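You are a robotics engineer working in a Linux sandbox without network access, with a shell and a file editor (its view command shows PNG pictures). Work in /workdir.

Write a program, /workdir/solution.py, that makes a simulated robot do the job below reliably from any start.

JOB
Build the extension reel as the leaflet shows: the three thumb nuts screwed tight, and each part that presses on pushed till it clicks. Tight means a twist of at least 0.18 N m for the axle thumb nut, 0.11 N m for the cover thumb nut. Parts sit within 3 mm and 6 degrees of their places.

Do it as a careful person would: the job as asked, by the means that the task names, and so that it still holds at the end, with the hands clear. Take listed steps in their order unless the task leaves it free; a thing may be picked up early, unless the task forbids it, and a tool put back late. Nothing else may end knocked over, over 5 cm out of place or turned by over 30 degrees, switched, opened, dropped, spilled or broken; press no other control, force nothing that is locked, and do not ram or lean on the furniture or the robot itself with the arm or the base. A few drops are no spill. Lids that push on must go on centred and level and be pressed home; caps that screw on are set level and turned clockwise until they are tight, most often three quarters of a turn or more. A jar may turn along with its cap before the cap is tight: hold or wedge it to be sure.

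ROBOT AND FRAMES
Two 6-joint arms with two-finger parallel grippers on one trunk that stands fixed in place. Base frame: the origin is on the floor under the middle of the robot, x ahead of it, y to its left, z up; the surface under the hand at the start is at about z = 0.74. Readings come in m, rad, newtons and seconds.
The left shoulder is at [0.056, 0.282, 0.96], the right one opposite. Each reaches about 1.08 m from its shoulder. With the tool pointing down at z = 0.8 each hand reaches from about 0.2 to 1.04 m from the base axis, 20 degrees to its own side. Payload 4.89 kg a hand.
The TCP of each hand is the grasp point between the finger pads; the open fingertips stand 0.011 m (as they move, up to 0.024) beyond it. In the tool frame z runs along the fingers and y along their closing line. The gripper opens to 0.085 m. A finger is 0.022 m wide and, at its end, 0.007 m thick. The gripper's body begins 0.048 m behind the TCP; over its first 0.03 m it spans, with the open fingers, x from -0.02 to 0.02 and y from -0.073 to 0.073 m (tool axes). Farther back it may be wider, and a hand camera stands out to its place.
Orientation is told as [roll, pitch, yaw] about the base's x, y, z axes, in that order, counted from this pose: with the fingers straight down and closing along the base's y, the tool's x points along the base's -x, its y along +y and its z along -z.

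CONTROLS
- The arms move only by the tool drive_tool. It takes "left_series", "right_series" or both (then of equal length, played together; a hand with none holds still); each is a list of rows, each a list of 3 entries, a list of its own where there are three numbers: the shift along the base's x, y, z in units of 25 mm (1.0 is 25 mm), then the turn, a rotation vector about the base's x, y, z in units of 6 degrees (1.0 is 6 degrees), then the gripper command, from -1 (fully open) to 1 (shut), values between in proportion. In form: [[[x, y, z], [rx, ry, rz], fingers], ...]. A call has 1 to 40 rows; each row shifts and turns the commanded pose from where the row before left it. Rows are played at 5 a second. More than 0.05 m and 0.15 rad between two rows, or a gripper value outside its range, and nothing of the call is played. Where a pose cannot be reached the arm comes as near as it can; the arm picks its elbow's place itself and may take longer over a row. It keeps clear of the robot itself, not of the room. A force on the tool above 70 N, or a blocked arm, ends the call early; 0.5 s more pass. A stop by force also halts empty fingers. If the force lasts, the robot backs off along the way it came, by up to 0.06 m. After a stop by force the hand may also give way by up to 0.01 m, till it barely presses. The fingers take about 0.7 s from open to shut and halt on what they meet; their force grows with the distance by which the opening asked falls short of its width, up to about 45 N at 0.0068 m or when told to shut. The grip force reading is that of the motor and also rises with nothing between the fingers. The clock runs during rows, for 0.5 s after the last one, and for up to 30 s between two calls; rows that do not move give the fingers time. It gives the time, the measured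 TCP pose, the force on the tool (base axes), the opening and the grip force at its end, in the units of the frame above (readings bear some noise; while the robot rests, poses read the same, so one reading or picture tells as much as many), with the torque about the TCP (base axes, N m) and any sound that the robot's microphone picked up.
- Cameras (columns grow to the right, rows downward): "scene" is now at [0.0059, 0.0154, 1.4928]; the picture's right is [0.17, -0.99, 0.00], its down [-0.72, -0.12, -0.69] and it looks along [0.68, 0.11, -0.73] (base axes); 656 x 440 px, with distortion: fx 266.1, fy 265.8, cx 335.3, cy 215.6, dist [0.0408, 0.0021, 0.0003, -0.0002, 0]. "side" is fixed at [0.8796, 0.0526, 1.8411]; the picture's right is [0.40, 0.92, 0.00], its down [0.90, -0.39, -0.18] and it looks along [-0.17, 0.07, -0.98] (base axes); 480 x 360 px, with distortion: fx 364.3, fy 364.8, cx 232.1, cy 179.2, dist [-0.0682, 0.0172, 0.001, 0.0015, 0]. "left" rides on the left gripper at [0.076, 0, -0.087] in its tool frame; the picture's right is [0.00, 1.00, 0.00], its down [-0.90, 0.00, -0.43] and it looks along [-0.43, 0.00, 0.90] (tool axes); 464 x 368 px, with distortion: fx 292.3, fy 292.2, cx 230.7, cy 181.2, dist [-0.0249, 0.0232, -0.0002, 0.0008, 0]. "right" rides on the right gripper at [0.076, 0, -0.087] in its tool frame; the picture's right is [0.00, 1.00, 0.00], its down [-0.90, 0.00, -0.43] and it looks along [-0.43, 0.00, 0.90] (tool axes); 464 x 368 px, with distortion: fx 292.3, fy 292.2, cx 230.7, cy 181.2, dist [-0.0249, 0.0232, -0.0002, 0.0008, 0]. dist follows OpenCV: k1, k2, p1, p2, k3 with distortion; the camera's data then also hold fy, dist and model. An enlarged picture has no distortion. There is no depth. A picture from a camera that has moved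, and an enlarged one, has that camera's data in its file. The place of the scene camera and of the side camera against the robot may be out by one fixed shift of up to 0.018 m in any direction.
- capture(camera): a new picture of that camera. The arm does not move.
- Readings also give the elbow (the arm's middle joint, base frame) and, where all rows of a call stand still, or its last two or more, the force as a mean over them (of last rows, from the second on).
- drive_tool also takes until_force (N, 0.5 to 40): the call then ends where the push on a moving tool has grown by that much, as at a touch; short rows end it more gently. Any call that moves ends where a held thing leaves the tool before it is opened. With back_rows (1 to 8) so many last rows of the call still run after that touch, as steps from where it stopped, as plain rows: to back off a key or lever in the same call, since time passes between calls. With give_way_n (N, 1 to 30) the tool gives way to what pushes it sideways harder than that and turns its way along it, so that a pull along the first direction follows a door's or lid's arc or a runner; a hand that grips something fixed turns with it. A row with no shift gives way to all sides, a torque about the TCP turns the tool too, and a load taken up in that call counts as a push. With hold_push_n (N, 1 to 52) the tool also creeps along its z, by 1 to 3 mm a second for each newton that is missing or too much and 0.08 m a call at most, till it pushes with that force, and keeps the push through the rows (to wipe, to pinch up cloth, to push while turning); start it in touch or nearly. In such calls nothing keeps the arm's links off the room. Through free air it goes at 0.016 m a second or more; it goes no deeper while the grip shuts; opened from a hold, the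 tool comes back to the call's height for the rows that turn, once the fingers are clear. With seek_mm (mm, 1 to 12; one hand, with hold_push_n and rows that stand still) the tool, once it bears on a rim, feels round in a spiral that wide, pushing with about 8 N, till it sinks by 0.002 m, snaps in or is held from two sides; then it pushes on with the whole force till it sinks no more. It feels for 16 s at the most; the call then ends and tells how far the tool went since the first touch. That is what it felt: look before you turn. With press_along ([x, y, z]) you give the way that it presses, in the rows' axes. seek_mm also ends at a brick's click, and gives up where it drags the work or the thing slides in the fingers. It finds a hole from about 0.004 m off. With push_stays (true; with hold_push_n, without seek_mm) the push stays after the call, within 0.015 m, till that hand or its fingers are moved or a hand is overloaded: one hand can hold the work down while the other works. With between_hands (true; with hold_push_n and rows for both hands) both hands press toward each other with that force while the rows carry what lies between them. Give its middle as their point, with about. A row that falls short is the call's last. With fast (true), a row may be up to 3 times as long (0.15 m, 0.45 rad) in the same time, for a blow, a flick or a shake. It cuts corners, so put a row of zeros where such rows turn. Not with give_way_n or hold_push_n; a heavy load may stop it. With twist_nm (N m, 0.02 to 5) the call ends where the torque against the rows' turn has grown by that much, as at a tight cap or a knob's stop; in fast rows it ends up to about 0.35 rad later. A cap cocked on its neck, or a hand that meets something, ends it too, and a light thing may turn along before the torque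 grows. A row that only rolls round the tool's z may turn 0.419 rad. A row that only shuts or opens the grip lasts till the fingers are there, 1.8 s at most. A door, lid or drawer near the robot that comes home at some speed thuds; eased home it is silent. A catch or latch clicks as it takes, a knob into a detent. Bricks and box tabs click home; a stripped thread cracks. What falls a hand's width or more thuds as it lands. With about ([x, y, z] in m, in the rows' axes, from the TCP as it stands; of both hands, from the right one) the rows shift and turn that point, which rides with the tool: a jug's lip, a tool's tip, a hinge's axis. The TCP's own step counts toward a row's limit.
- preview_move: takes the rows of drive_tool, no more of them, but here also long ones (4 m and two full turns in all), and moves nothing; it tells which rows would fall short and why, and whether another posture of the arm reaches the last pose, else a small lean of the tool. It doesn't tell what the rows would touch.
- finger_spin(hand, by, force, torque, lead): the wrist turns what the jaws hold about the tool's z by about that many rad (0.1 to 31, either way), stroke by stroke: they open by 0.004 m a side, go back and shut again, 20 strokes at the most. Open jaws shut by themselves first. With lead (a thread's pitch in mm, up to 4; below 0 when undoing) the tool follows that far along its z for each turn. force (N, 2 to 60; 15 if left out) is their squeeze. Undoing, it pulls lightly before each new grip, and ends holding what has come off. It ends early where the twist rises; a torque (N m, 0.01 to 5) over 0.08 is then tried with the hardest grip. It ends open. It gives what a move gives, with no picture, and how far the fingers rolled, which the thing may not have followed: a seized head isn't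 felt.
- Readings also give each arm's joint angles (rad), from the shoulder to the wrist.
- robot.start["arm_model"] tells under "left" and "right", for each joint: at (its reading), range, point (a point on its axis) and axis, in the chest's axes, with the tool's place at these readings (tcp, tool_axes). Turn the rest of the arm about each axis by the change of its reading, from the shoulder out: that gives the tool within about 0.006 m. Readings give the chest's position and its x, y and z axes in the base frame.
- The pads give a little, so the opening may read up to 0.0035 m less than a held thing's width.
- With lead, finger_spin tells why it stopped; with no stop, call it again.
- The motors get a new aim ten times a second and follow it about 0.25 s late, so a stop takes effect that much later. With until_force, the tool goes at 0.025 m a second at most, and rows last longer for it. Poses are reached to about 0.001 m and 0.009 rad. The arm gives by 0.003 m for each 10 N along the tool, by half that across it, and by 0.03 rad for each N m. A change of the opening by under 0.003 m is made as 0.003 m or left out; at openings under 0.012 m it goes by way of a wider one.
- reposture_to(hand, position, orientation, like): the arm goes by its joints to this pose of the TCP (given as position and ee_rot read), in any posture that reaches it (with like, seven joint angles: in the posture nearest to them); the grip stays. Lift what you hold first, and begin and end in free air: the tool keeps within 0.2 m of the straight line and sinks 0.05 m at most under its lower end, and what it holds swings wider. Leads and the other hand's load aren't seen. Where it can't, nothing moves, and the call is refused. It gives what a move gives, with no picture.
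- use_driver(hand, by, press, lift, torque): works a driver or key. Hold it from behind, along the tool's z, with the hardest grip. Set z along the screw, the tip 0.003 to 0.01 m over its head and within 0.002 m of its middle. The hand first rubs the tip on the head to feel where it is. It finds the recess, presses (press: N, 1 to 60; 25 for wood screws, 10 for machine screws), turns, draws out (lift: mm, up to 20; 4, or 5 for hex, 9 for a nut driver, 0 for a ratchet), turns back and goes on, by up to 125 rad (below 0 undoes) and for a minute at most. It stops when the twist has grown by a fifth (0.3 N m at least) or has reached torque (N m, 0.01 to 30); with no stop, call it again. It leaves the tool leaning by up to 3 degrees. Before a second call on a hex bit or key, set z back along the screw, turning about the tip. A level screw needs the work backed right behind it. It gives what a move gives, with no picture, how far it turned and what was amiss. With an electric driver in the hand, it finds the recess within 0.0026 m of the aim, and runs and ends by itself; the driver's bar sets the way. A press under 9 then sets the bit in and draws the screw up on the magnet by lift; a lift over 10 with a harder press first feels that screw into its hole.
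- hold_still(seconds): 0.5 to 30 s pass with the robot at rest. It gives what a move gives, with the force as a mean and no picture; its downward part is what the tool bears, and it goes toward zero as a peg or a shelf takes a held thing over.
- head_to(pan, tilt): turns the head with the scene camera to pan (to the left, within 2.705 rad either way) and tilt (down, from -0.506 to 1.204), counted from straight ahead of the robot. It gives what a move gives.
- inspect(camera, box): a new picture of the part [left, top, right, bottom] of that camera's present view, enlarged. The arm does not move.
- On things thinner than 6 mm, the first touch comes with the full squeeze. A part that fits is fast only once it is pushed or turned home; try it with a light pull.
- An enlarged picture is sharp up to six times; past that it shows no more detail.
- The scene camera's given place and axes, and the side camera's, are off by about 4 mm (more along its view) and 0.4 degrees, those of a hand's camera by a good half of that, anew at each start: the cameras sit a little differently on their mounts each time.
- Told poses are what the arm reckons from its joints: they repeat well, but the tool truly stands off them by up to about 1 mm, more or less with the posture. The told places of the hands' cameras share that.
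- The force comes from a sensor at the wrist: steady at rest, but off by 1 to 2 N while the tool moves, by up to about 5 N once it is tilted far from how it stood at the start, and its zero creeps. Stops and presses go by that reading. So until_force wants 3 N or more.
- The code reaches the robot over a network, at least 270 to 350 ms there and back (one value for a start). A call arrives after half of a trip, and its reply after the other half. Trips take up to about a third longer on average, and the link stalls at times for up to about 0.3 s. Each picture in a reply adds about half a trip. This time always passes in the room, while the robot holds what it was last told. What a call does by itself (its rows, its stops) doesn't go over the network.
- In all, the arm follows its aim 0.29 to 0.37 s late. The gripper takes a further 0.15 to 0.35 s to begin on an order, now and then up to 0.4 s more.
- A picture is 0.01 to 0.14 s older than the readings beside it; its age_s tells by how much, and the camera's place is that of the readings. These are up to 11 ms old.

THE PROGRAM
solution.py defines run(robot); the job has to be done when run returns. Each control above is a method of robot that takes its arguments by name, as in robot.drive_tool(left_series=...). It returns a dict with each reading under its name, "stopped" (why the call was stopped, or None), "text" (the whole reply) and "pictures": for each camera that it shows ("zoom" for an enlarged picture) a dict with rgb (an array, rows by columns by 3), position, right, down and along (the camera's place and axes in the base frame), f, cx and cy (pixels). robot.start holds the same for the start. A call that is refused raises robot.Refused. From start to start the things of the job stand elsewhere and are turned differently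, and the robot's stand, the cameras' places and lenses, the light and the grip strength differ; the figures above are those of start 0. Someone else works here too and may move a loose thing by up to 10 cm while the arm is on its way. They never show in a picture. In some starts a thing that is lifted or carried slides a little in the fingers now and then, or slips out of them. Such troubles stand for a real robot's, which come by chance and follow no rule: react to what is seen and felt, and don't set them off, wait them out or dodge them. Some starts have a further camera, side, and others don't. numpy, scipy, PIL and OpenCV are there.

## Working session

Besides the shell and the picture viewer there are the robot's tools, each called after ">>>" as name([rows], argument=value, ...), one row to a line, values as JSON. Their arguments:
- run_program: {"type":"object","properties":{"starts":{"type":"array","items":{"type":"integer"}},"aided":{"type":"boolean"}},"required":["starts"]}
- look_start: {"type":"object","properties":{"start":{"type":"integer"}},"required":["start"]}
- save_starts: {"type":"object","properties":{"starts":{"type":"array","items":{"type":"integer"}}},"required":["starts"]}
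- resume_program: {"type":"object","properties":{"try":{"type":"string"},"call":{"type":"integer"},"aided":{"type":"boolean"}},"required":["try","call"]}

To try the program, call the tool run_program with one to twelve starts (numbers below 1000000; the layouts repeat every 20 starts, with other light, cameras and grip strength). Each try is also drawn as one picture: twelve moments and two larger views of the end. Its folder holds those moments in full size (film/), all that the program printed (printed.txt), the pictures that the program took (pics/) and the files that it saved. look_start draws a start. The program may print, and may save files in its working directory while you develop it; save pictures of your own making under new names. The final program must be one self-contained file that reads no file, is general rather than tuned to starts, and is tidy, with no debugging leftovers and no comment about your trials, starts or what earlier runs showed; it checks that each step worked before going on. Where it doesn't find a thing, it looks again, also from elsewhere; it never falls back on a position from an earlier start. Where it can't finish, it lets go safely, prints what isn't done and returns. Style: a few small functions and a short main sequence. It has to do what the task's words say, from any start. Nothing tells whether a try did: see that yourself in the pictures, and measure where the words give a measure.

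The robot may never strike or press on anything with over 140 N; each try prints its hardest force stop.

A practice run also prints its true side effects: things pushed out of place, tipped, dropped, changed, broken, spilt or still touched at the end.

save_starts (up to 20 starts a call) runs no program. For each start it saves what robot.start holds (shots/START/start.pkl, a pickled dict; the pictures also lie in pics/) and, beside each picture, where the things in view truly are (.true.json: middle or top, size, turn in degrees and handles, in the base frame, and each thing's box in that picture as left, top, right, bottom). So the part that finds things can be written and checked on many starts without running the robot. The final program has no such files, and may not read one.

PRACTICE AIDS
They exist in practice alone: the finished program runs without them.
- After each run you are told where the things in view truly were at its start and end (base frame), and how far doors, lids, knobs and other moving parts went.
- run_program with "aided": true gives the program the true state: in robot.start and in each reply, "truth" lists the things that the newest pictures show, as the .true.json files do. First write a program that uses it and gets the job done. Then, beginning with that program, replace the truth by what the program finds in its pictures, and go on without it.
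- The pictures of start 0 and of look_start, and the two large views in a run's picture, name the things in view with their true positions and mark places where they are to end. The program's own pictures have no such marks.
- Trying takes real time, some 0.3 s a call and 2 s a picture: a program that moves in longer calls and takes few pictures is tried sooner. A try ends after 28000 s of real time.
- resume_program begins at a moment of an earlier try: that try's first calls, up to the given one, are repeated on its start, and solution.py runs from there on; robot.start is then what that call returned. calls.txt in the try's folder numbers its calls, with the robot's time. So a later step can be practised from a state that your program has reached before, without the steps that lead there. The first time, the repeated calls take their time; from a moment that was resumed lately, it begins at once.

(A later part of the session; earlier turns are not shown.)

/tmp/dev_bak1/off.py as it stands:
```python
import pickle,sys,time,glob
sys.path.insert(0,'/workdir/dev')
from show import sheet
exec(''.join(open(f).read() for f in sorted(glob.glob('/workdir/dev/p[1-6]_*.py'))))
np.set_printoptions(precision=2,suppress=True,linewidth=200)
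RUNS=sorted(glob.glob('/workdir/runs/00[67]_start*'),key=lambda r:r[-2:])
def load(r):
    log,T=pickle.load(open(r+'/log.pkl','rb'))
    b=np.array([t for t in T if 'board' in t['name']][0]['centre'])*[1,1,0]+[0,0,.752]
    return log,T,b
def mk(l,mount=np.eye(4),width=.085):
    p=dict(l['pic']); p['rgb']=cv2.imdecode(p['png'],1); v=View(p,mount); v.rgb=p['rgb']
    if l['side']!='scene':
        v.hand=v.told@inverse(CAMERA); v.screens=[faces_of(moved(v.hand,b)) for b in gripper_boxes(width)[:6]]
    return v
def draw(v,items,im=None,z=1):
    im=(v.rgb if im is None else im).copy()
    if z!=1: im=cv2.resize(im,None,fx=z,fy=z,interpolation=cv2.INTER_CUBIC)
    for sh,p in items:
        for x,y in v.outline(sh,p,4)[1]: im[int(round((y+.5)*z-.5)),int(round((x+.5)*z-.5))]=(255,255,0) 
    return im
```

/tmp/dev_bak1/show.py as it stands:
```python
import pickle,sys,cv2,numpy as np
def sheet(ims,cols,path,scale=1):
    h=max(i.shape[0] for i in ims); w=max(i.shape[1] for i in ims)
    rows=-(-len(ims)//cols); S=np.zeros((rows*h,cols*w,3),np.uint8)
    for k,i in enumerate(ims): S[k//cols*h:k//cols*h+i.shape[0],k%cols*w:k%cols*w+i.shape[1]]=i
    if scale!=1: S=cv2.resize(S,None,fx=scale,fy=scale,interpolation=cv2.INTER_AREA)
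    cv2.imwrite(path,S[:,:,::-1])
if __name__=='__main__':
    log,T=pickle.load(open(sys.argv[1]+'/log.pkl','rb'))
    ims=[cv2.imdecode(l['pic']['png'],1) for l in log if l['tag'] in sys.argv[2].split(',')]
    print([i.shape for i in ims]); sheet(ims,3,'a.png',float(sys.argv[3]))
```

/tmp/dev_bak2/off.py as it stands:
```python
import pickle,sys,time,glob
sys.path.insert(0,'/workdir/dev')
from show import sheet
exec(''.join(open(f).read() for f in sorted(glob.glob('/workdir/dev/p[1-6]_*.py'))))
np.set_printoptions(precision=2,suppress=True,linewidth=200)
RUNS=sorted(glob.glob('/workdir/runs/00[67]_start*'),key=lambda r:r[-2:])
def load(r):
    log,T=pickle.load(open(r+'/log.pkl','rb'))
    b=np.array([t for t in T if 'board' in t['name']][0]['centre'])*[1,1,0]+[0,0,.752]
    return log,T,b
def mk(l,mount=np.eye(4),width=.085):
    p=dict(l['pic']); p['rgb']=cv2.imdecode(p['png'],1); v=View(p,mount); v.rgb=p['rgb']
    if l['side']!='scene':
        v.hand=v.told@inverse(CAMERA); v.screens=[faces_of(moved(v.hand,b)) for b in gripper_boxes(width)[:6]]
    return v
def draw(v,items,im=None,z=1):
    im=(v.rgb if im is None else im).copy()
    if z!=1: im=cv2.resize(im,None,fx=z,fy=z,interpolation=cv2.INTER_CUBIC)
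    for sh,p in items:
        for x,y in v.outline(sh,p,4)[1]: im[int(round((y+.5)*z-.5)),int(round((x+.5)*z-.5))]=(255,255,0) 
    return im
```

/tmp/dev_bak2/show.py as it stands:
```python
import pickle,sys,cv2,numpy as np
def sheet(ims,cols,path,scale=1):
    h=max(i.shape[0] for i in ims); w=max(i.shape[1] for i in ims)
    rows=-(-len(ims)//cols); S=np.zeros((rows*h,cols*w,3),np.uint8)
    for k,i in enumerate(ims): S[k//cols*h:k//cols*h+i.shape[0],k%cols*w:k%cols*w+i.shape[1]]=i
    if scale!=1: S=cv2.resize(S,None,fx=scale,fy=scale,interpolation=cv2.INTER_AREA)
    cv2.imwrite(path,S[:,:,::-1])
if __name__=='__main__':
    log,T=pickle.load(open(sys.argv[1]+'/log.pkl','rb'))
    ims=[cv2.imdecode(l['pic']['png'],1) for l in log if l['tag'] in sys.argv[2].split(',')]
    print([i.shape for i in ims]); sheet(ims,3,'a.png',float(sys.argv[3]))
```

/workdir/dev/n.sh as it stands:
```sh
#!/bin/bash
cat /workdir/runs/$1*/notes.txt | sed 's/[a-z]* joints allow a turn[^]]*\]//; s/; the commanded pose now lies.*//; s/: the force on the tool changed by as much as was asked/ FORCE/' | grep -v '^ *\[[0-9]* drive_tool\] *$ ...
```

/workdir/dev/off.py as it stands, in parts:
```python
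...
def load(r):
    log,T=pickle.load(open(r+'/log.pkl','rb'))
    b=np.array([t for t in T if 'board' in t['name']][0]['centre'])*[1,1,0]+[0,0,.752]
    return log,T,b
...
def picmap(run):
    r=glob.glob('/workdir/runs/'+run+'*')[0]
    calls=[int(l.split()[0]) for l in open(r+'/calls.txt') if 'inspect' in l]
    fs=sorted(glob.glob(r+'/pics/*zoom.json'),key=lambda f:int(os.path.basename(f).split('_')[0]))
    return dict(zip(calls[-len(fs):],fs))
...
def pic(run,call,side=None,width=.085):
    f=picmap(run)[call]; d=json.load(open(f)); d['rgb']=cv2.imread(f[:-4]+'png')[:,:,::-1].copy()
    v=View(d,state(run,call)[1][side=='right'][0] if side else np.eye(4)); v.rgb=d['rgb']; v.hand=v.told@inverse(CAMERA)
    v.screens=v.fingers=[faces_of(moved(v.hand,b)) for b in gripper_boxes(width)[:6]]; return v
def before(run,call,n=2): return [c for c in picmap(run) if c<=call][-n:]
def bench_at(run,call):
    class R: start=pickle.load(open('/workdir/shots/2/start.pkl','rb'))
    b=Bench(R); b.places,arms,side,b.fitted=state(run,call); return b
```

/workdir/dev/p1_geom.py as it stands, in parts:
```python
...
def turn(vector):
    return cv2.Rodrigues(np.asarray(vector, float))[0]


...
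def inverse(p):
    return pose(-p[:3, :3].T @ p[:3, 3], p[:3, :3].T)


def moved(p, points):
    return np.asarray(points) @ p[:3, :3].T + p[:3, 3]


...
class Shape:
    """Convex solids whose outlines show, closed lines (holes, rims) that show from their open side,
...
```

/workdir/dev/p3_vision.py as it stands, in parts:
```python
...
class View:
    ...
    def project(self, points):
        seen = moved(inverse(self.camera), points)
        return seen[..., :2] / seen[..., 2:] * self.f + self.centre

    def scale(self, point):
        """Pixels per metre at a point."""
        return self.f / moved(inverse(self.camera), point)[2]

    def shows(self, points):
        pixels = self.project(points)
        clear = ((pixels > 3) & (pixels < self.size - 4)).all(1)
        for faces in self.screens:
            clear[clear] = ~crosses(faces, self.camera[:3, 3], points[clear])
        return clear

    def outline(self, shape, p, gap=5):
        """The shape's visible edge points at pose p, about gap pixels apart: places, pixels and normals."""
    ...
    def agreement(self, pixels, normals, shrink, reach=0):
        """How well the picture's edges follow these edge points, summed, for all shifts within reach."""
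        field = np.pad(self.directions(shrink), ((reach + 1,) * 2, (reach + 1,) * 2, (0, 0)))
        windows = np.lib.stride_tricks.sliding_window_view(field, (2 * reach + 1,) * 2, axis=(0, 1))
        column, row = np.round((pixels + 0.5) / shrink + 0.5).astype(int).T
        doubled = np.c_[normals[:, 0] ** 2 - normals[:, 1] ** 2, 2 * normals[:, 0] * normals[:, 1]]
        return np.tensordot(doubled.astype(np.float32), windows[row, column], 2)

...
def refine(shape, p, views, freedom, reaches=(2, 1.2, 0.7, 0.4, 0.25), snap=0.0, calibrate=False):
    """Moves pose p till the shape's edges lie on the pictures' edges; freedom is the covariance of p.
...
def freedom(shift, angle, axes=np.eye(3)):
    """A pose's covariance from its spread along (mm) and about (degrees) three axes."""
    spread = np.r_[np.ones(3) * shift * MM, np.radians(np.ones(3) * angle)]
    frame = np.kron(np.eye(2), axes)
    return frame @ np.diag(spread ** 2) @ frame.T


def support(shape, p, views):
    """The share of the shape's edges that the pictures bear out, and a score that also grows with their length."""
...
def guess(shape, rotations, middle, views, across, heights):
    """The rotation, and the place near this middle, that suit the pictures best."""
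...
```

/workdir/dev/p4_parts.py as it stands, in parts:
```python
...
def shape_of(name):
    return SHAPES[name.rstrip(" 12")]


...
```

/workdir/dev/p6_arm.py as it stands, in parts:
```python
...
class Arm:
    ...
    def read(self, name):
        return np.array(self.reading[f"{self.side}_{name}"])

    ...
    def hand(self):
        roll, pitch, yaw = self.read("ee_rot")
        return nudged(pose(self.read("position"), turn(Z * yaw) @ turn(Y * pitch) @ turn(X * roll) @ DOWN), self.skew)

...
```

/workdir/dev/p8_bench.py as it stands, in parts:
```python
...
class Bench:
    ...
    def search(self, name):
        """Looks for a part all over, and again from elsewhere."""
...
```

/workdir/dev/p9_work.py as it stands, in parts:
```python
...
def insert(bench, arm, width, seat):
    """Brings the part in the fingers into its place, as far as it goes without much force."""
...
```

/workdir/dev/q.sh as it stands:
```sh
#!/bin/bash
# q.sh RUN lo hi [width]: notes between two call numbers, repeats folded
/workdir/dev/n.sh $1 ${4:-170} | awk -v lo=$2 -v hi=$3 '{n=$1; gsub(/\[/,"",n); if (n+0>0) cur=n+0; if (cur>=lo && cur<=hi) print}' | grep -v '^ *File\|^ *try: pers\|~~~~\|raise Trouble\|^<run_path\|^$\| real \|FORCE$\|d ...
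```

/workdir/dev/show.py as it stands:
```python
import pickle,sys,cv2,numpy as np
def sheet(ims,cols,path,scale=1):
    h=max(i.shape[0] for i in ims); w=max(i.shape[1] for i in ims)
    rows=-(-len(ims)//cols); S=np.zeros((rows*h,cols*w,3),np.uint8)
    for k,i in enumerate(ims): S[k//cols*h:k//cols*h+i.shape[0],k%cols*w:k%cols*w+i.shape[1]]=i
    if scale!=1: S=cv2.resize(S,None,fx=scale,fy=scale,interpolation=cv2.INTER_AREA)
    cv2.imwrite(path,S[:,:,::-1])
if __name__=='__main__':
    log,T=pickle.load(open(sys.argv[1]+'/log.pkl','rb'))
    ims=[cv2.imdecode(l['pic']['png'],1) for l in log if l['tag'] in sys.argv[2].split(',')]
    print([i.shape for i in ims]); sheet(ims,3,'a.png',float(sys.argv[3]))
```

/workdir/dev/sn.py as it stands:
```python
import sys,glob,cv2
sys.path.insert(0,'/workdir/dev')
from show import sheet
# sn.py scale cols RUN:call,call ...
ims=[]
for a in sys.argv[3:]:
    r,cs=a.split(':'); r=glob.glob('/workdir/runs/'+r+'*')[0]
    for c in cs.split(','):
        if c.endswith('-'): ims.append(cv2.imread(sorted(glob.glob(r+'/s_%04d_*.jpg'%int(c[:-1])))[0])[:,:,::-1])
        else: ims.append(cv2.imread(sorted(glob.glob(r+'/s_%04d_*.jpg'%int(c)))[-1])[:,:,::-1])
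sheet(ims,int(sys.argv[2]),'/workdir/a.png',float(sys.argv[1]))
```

```bash
cd /workdir && for r in runs/016_start*; do echo == $r; grep -A1 "SLID" $r/notes.txt | grep hold | cut -c1-110 | sed 's/  */ /g' | head -6; grep -B1 "left the tool" $r/notes.txt | grep -v "^--" | sed 's/  */ /g' | cut -c1-120 | grep -v TROUBLE | head -8; done
```

```text
== runs/016_start40
527 1380s hold [-0.16 -0.54 3.29] [ 0. -0.06 0.08] (0.77 432.69) 54.80
== runs/016_start41
284 786s hold [-0.86 0.13 1.51] [ 0.31 -0.46 -0.07] (0.46 70.25) 20.00
286 788s hold [-0.05 -0.02 0.11] [ 0.31 -0.03 -0.08] (0.49 79.85) 20.00
364 969s hold [1.38 0.5 2.74] [-0.5 6.89 0. ] (0.49 85.24) 22.10
366 970s hold [-1.25 0.05 0.01] [ 0. -2.47 0.05] (0.53 99.28) 22.10
== runs/016_start43
== runs/016_start46
1295 3121s hold [ 0.88 -0.45 0.68] [-0.06 0.21 0.14] (0.80 186.47) 20.00
1402 3363s hold [ 0.02 0.54 -0.87] [ 0. -2.73 -0.44] (0.57 86.94) 13.60
220 485s grip axle thumb nut 30.50 30.80 37.1 [ 0.6 -0.5 0.5]
 [222 drive_tool] left joints allow a turn about the tool's z of: [3.142, -2.793] | heard: thud | stopped in row 17 (lef
469 1210s grip cover thumb nut 1 19.90 19.60 32.7 [1.4 1.4 0.9]
 [470 drive_tool] right joints allow a turn about the tool's z of: [2.967, -2.967] | stopped in row 4 (right hand): the 
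1358 3255s grip reset button 14.00 14.00 37.3 [0.9 1.2 0.6]
 [1360 drive_tool] right joints allow a turn about the tool's z of: [3.491, -2.443] | heard: thud | stopped in row 20 (r
== runs/016_start48
1486 3388s hold [-0.04 -0.64 2.66] [-0.16 0.09 0.76] (0.68 342.37) 34.30
1579 3591s hold [0.25 0.04 1.21] [ 0.16 -1.32 -0.34] (0.61 133.06) 30.40
1689 4021s hold [ 0.23 -0.41 -0.82] [-0.1 0.16 -0.27] (0.46 60.07) 19.90
1716 4083s hold [ 6.06 0.8 16.32] [ 0.01 39.04 0.09] (0.58 106.97) 22.00
137 313s grip bearing bush 26.00 25.50 50.2 [-0.4 -0.2 0.3]
 [139 drive_tool] left joints allow a turn about the tool's z of: [3.142, -2.967] | heard: thud | stopped in row 10 (lef
1761 4186s grip lead guide 22.00 22.00 49.3 [-1.8 -0.7 0.5]
 [1762 drive_tool] left joints allow a turn about the tool's z of: [3.84, -2.269] | stopped in row 4 (left hand): the he
== runs/016_start50
189 456s grip reel drum 35.00 35.70 40.7 [-1.1 -1.3 1.7]
 [191 drive_tool] left joints allow a turn about the tool's z of: [2.618, -3.316] | stopped in row 4 (left hand): the he
242 582s grip reel drum 35.00 36.00 41.2 [-1.1 0.1 1.6]
 [244 drive_tool] left joints allow a turn about the tool's z of: [3.316, -2.618] | stopped in row 12 (left hand): the h
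== runs/016_start55
359 985s hold [-0.27 0.03 1.13] [-0.65 -0.14 0.37] (0.49 73.61) 20.00
489 1263s hold [ 3.3 -0.23 3.34] [ -0.95 -14.82 -1.06] (0.60 119.09) 22.30
830 2365s hold [-3.49 0.08 2.38] [-0.25 -2.33 0.2 ] (0.79 115.80) 13.60
== runs/016_start59
310 862s hold [ 0.56 0.28 -0.85] [0.24 0.11 0.38] (0.48 72.83) 20.00
```

```bash
cd /workdir && python3 dev/sn.py 0.62 4 016_start48:1716 016_start55:489,830 016_start41:364,284 016_start46:1402 016_start40:527 016_start48:1689
```

```text
(no output)
```

View /workdir/a.png

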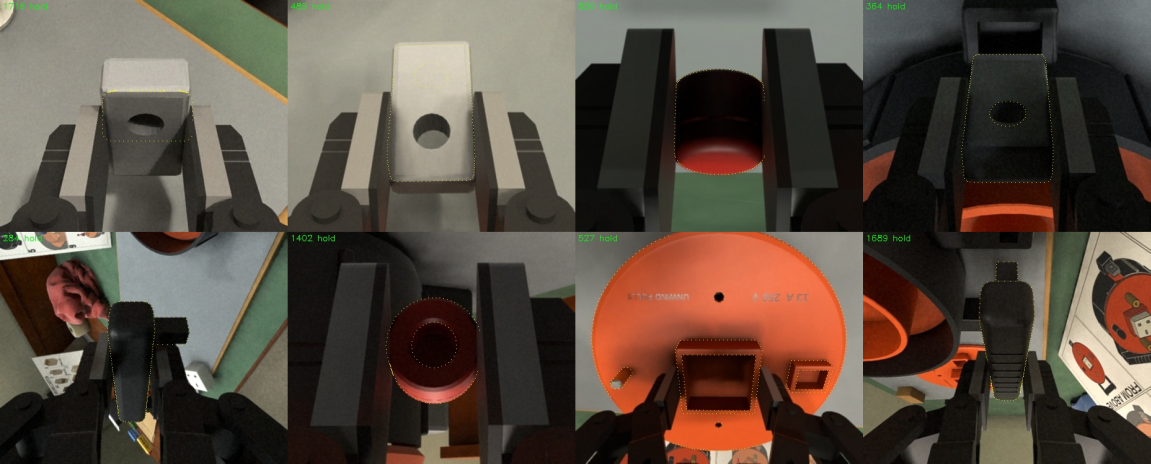

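```bash
cd /workdir && dev/q.sh 016_start48 1700 1765 140 | grep -v "follow\|drive_tool\] *$" | head -30; echo; dev/q.sh 016_start55 470 540 140 | grep -v "follow\|drive_tool\] *$" | head -24;  python3 dev/sn.py 0.8 4 016_start48:1708,1709,1710,1711,1716,1718 016_start55:481,482,483,484,489,491
```

```text
1704 4051s measure carrying handle left [0.02 0.19 1.04] tilt 0.00 (0.65 205.11)
1704 4051s standing carrying handle [-0.16 -0.12 0.38] [-0.02 0. -0.13]
1704 4051s KEPT carrying handle
1708 4063s measure lead guide left [ 0.31 0.26 -0.13] tilt 89.55 (0.74 299.05)
1708 4063s PLAN lead guide left stand stand 4.39 lean 67.50 pick 22.05 tips [ 1.5 0. 13.5]
1710 4070s pregrasp [ 0.11 0.17 -0. ] (0.72 154.81)
1713 4076s grip lead guide 22.00 22.00 50.1 [-0.7 -1.1 -0.6]
1716 4083s SLID
1716 4083s hold [ 6.06 0.8 16.32] [ 0.01 39.04 0.09] (0.58 106.97) 22.00
1718 4086s hold [-0.63 0.04 -0.4 ] [ 0.03 -1.13 -0.03] (0.60 118.76) 22.00
1720 4091s set down [-0.24 0.36 -5.65]
1730 4115s measure lead guide left [7.85 6.68 9.94] tilt 89.35 (0.68 253.86)
1730 4115s PLAN lead guide left seat stand 3.88 lean 67.50 pick 21.85 tips [ 1.5 0. 19.5]
1734 4126s measure lead guide left [-0.16 -0.09 -0.31] tilt 88.58 (0.68 264.05)
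1734 4126s PLAN lead guide left stand stand 3.84 lean 67.50 pick 21.08 tips [ 1.5 0. 19.5]
1736 4130s pregrasp [0.17 0.1 0. ] (0.73 162.33)
1739 4138s grip lead guide 22.00 22.00 50.1 [-2.1 -1.5 -0.5]
1742 4143s hold [-0.18 0.13 -0.12] [-0.4 -0.7 0.26] (0.51 91.87) 22.00
1744 4145s hold [-0.07 0.02 -0.05] [-0.16 -0.2 0.04] (0.54 103.34) 22.00
1746 4150s set down [ 0.35 0.57 -1.3 ]
1756 4175s measure lead guide left [-0.51 -0.73 0.04] tilt 0.00 (0.62 230.24)
1756 4175s PLAN lead guide left seat seat 0.58 lean 0.00 pick 0.00 tips [-3. 0. 19.5]
1758 4179s pregrasp [ 0.25 -0.25 -0. ] (0.61 119.65)
1761 4186s grip lead guide 22.00 22.00 49.3 [-1.8 -0.7 0.5]
 [1762 drive_tool] | stopped in row 4 (left hand): the held thing left the tool; the commanded pose is now the measured one
1763 4192s TROUBLE the lead guide slipped out of the fingers

473 1223s measure lead guide left [-0.25 0.62 1.17] tilt 84.32 (0.49 147.80)
473 1223s PLAN lead guide left lay lay 4.50 lean 90.00 pick 53.47 tips [ 1.5 6. 20. ]
475 1228s pregrasp [-0.11 0.08 0. ] (-0.02 -85.21)
475 1228s TROUBLE the lead guide is not where it was
481 1243s measure lead guide left [ -1.68 -26.93 11.28] tilt 179.42 (0.53 166.67)
481 1243s PLAN lead guide left lay lay 4.02 lean 146.25 pick 33.32 tips [ 4.5 0. 16.5]
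483 1250s pregrasp [-0.22 0.12 -0. ] (0.68 92.37)
486 1256s grip lead guide 22.00 22.30 44.2 [-2.5 -0.1 0.7]
489 1263s SLID
489 1263s hold [ 3.3 -0.23 3.34] [ -0.95 -14.82 -1.06] (0.60 119.09) 22.30
491 1266s hold [-0.02 -0.09 -0.01] [-0.53 0.08 -0.5 ] (0.60 124.38) 22.30
493 1270s set down [ 0.12 -0.16 1.82]
499 1286s measure lead guide left [-17.63 -31.96 -2.45] tilt 89.97 (0.65 241.45)
499 1286s PLAN lead guide left stand stand 4.02 lean 67.50 pick 22.47 tips [ 1.5 0. 28.5]
501 1295s pregrasp [0.45 0.1 0. ] (0.73 160.85)
504 1302s grip lead guide 22.00 22.00 43.8 [ 0.4 -1. 1.3]
507 1310s hold [0.2 0.03 0.15] [0.28 0.16 0.27] (0.73 137.91) 22.00
509 1314s set down [ 0.11 -0.04 -0.97]
519 1341s measure lead guide left [-0.22 -0.17 0.61] tilt 0.00 (0.60 217.34)
519 1341s PLAN lead guide left seat seat 0.63 lean 0.00 pick 0.00 tips [-3. 0. 19.5]
521 1344s pregrasp [-0.08 -0.09 -0. ] (0.57 105.75)
524 1351s grip lead guide 22.00 22.00 43.6 [-0.2 0.4 0.2]
527 1357s hold [ 0.16 -0.5 0.12] [ 1.03 -0.13 0.24] (0.65 115.99) 22.00
532 1368s at [-0.03 -0.13 0.37] [0. 0.1 2. ]Traceback (most recent call last):
  File "/workdir/dev/sn.py", line 10, in <module>
    else: ims.append(cv2.imread(sorted(glob.glob(r+'/s_%04d_*.jpg'%int(c)))[-1])[:,:,::-1])
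                                ~~~~~~~~~~~~~~~~~~~~~~~~~~~~~~~~~~~~~~~~~~~^^^^
IndexError: list index out of range
```

View /workdir/a.png

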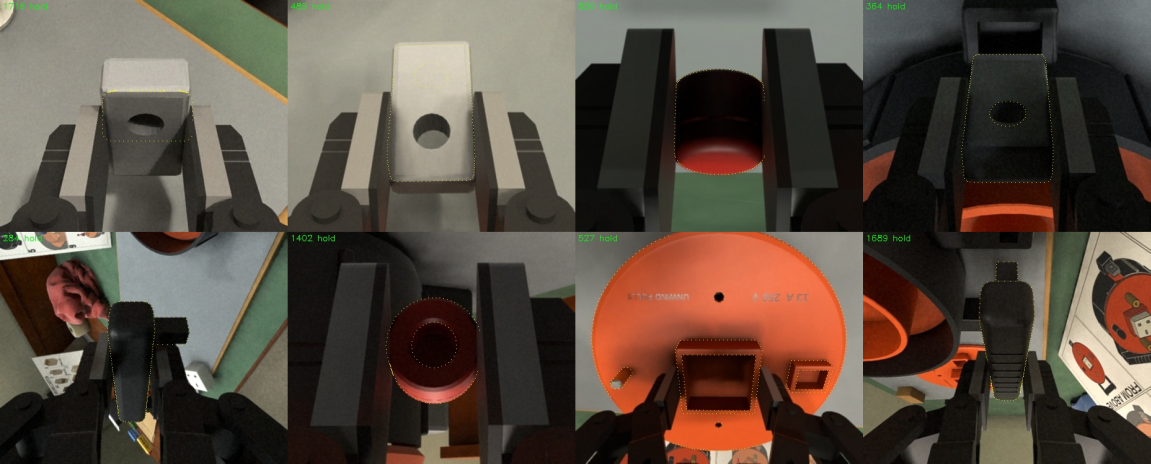

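```bash
cd /workdir && cat >> dev/off.py <<'E'

def votes_im(v,sh,p,z=1.6,gain=1.3):
    im=cv2.resize(np.clip(v.rgb*gain,0,255).astype(np.uint8),None,fx=z,fy=z,interpolation=cv2.INTER_CUBIC)
    _,px,nm=v.outline(sh,p,6)
    for a,b in zip(px,nm):
        s=v.agreement(a[None],b[None],2).sum()
        cv2.circle(im,tuple(np.round((a+.5)*z).astype(int).tolist()),2,(0,255,0) if s>.6 else (255,255,0) if s>.3 else (255,0,0),-1)
    return im
def put(ims,cols,f='/workdir/a.png',s=1):
    ims=list(ims); ims+=[ims[0]*0]*(-len(ims)%cols)
    im=np.vstack([np.hstack(ims[k:k+cols]) for k in range(0,len(ims),cols)])
    cv2.imwrite(f,cv2.resize(im,None,fx=s,fy=s,interpolation=cv2.INTER_AREA)[:,:,::-1])
E
cat > /tmp/t.py <<'E'
import sys; sys.path.insert(0,'/workdir/dev')
from off import *
sh=shape_of('lead guide'); ims=[]
for run,call in (('016_start48',1716),('016_start55',489),('016_start41',364)):
    v=pic(run,before(run,call,1)[0],'left',0.022)
    best=[]
    for grp in [[v.hand[:3,:3]@turn(Y*a)@turn(Z*k) for a in np.radians(np.arange(b,b+30,5))] for b in range(0,360,30) for k in (0,)]:
        p=guess(sh,grp,moved(v.hand,[0,0,.012]),[v],.012,.012)
        for _ in range(2): p=refine(sh,p,[v],freedom((4,1,4),(1,8,2),v.hand[:3,:3]))
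        best.append((support(sh,p,[v]),p))
    best.sort(key=lambda b:-b[0][1]); print([(round(float(s[0]),2),int(s[1]),np.round((inverse(v.hand)@p)[:3,2],1)) for s,p in best[:4]])
    ims.append(votes_im(v,sh,best[0][1],1))
for run,call in (('016_start55',473),('016_start55',481),('016_start41',380)):
    v=pic(run,before(run,call,1)[0],'left'); ims.append(np.clip(v.rgb*1.3,0,255).astype(np.uint8))
put(ims,3,s=.9)
E
OMP_NUM_THREADS=1 python3 /tmp/t.py
```

```text
[(0.54, 94, array([-0.5, -0. ,  0.9])), (0.5, 57, array([ 1. , -0. ,  0.2])), (0.52, 56, array([ 0.8, -0. ,  0.6])), (0.41, 40, array([-1. , -0. , -0.3]))]
[(0.66, 145, array([-0.6,  0. , -0.8])), (0.58, 108, array([ 0.7, -0. , -0.8])), (0.54, 86, array([-1. , -0. ,  0.1])), (0.45, 64, array([-0.7,  0.1,  0.7]))]
[(0.47, 87, array([ 0., -0., -1.])), (0.49, 72, array([-0.6,  0. ,  0.8])), (0.38, 34, array([-1. , -0. , -0.1])), (0.34, 26, array([-0.2, -0. ,  1. ]))]
```

View /workdir/a.png

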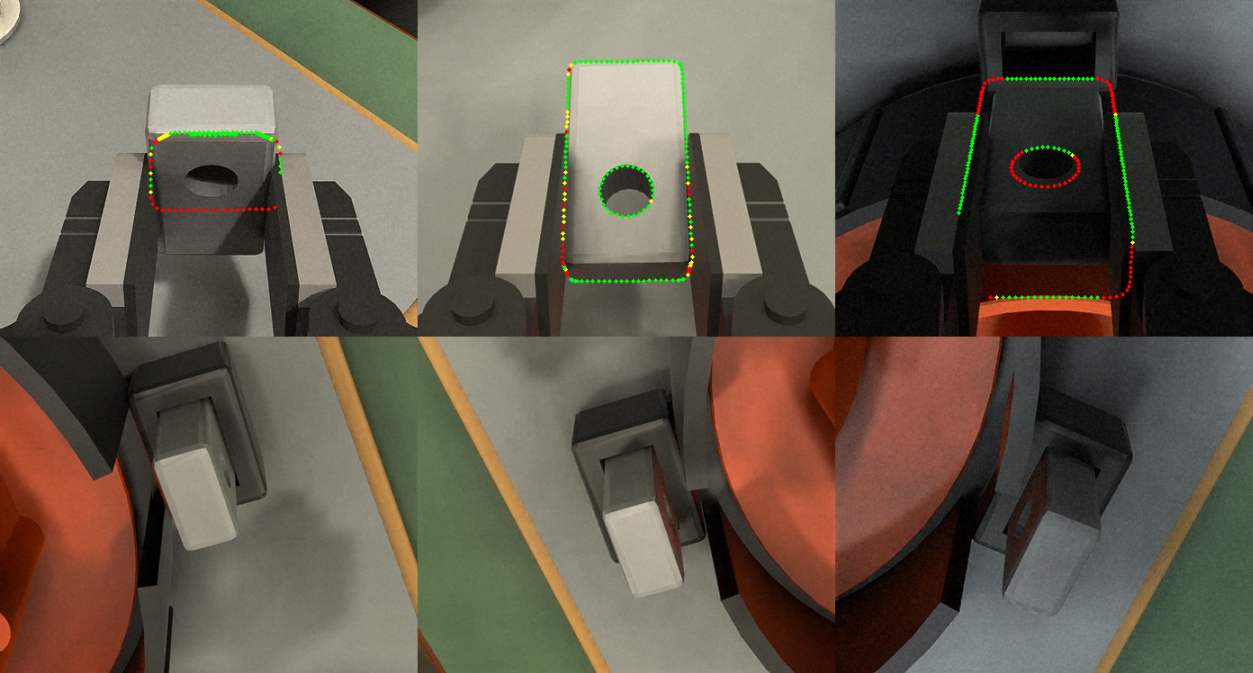

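```bash
cd /workdir && cat > /tmp/t.py <<'E'
import sys; sys.path.insert(0,'/workdir/dev')
from off import *
R=pickle.load(open('/tmp/ts.pkl','rb'))
@functools.cache
def ref(run,side):
    L=open(glob.glob('/workdir/runs/'+run)[0]+'/notes.txt').read()
    c=int(re.search(r'(\d+) \d+s calibrated '+side,L)[1]); calls=[k for k in picmap(run) if k>c][:4]
    b=bench_at(run,0); out=[]
    pts=moved(b.places['board'],np.mgrid[-0.14:0.14:.01,-0.39:0.39:.01,:1].reshape(3,-1).T)
    for k in calls:
        v=pic(run,k,side); q=pts[v.shows(pts)]; px=np.round(v.project(q)).astype(int)
        out.append(np.log(v.image[px[:,1],px[:,0]]+8))
    o=np.vstack(out); o=o[np.abs(o[:,0]-o[:,1])<.2]; return np.median(o,axis=0)
def tints(l): return np.c_[l.mean(1),l[:,0]-l[:,1],l[:,2]-l[:,1]]
def inside(sh,p,views):
    out=[]
    for v in views:
        pts,px,nm=v.outline(Shape(sh.solids),p,4)
        q=np.round(px+nm*SG*1.2e-3*v.scale(p[:3,3])).astype(int).clip(0,v.size-1)
        out.append(np.log(v.image[q[:,1],q[:,0]]+8))
    return np.vstack(out)
from collections import defaultdict
for SG in (-1,1):
  D=defaultdict(list)
  for c,p,s,sc,err,_ in R:
    run,call,n,spot,side,t=c
    if SG==-1 and n!='thermal cutout': continue
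    if t and err>4 and shape_of(n).radius<.08: continue
    if not t and s<.42: continue
    views=[pic(run,k,side) for k in before(run,call)]
    l=inside(shape_of(n),p,views)
    if len(l): D[n,bool(t)].append(np.r_[np.median(tints(l-ref(run,side)),axis=0),s,sc])
  for k,a in sorted(D.items()):
    a=np.array(a)
    if k[1]: print(SG,k[0],len(a),'min',a.min(0),'max',a.max(0))
    else: print(SG,k[0],'NEG',' '.join('(%.1f %.1f %.1f|%.2f %d)'%tuple(r) for r in a[np.argsort(-a[:,3])][:6]))
E
OMP_NUM_THREADS=1 python3 /tmp/t.py
```

```text
-1 thermal cutout NEG (-1.3 -0.0 -0.1|0.58 111) (-1.1 0.0 -0.1|0.54 48) (-1.1 0.0 -0.0|0.53 101) (-1.0 0.0 -0.1|0.52 45) (-1.2 0.0 -0.0|0.49 81) (-1.2 0.0 -0.1|0.45 32)
-1 thermal cutout 12 min [ -1.39  -0.02  -0.08   0.58 134.73] max [ -0.96   0.02  -0.01   0.78 215.63]
1 axle thumb nut 12 min [ -0.87  -0.18  -0.2    0.7  195.97] max [ -0.2   -0.     0.01   0.81 279.07]
1 axle washer 12 min [ -0.46   0.    -0.01   0.88 228.91] max [ -0.11   0.01  -0.     0.93 271.32]
1 bearing bush NEG (-0.2 0.0 -0.0|0.45 166) (-0.1 0.0 -0.0|0.43 147) (-0.1 0.0 -0.0|0.43 141) (-0.3 0.0 -0.0|0.42 141)
1 bearing bush 12 min [ -0.53  -0.17  -0.2    0.72 374.09] max [  0.11   0.02  -0.01   0.9  515.72]
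1 carrying handle NEG (-0.9 -0.0 -0.2|0.65 198) (-0.5 0.2 -0.4|0.58 168) (-1.2 0.0 -0.4|0.57 179) (-0.3 -0.0 -0.0|0.57 177) (-1.2 0.0 -0.2|0.54 106) (-0.6 -0.0 -0.2|0.50 90)
1 carrying handle 9 min [ -0.93  -0.16  -0.19   0.56 158.81] max [ -0.43  -0.     0.01   0.85 290.44]
1 cover thumb nut 1 24 min [ -1.27  -0.18  -0.23   0.61 209.77] max [ -0.17   0.     0.01   0.84 338.03]
1 crank grip NEG (-1.0 -0.2 -0.2|0.49 131) (-0.7 -0.2 -0.2|0.47 122) (-0.4 0.8 -0.3|0.43 80)
1 crank grip 12 min [-1.14 -0.18 -0.22  0.56 87.08] max [ -0.34   0.     0.     0.79 284.52]
1 drum cover 12 min [ -0.17   0.19  -0.08   0.71 506.39] max [ -0.02   0.29  -0.05   0.77 577.63]
1 lead guide 12 min [ -0.77  -0.18  -0.21   0.65 196.17] max [ -0.31  -0.01  -0.01   0.85 313.25]
1 reel drum 12 min [ -0.35   0.14  -0.22   0.72 646.59] max [  0.04   0.23  -0.03   0.77 713.39]
1 reset button 12 min [ -0.92  -0.18  -0.22   0.73 120.74] max [ -0.3    0.02   0.     0.91 145.25]
1 socket module 12 min [ -0.75  -0.18  -0.21   0.81 363.72] max [ -0.02  -0.     0.     0.9  424.07]
1 thermal cutout NEG (-0.9 -0.2 -0.2|0.58 111) (-0.8 0.0 -0.0|0.54 48) (-0.5 0.0 -0.0|0.53 101) (-0.6 -0.0 -0.0|0.52 45) (-0.6 -0.0 -0.0|0.49 81) (-0.9 -0.1 -0.2|0.45 32)
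1 thermal cutout 12 min [ -1.08  -0.18  -0.23   0.58 134.73] max [ -0.31   0.    -0.01   0.78 215.63]
```

```bash
cd /workdir && sed -i "s/for SG in (-1,1):/for SG in (-1,):/; s/    if SG==-1 and n!='thermal cutout': continue//" /tmp/t.py && cat >> /tmp/t.py <<'E'
ims=[]
for c,p,s,sc,err,_ in sorted([r for r in R if not r[0][5]],key=lambda r:-r[2])[:8]:
    run,call,n,spot,side,t=c
    ims.append(votes_im(pic(run,before(run,call)[1],side),shape_of(n),p,1))
put(ims,4,s=.62)
E
OMP_NUM_THREADS=1 python3 /tmp/t.py | cut -c1-200
```

```text
-1 axle thumb nut 12 min [ -0.76  -0.5    0.39   0.7  195.97] max [ -0.4   -0.37   0.47   0.81 279.07]
-1 axle washer 12 min [  0.24   0.02  -0.02   0.88 228.91] max [  0.6    0.04   0.01   0.93 271.32]
-1 bearing bush NEG (0.1 0.0 -0.0|0.45 166) (0.1 0.0 -0.0|0.43 147) (0.1 0.0 -0.0|0.43 141) (-0.1 0.0 -0.0|0.42 141)
-1 bearing bush 12 min [ -0.25   0.02  -0.1    0.72 374.09] max [  0.34   0.04  -0.07   0.9  515.72]
-1 carrying handle NEG (-0.1 0.3 -0.4|0.65 198) (-0.1 -0.0 -0.0|0.58 168) (-0.5 0.2 -0.4|0.57 179) (-0.6 0.2 -0.4|0.57 177) (-0.5 0.3 -0.4|0.54 106) (-0.5 0.3 -0.4|0.50 90)
-1 carrying handle 9 min [ -1.42  -0.02  -0.09   0.56 158.81] max [ -1.06   0.05  -0.01   0.85 290.44]
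-1 cover thumb nut 1 24 min [ -1.31   0.07  -0.82   0.61 209.77] max [ -0.61   0.26  -0.64   0.84 338.03]
-1 crank grip NEG (-1.1 0.0 -0.0|0.49 131) (-0.9 0.0 -0.0|0.47 122) (-1.2 0.7 -0.2|0.43 80)
-1 crank grip 12 min [-1.54 -0.03 -0.13  0.56 87.08] max [ -1.02   0.03  -0.03   0.79 284.52]
-1 drum cover 12 min [ -0.31   0.73  -0.47   0.71 506.39] max [ -0.09   0.79  -0.38   0.77 577.63]
-1 lead guide 12 min [ -0.51  -0.03  -0.05   0.65 196.17] max [  0.01   0.01   0.     0.85 313.25]
-1 reel drum 12 min [ -0.22   0.65  -0.34   0.72 646.59] max [  0.07   0.73  -0.28   0.77 713.39]
-1 reset button 12 min [ -1.14   1.08  -0.23   0.73 120.74] max [ -0.71   1.16  -0.08   0.91 145.25]
-1 socket module 12 min [ -0.14   0.02  -0.12   0.81 363.72] max [  0.47   0.03  -0.05   0.9  424.07]
-1 thermal cutout NEG (-1.3 -0.0 -0.1|0.58 111) (-1.1 0.0 -0.1|0.54 48) (-1.1 0.0 -0.0|0.53 101) (-1.0 0.0 -0.1|0.52 45) (-1.2 0.0 -0.0|0.49 81) (-1.2 0.0 -0.1|0.45 32)
-1 thermal cutout 12 min [ -1.39  -0.02  -0.08   0.58 134.73] max [ -0.96   0.02  -0.01   0.78 215.63]
```

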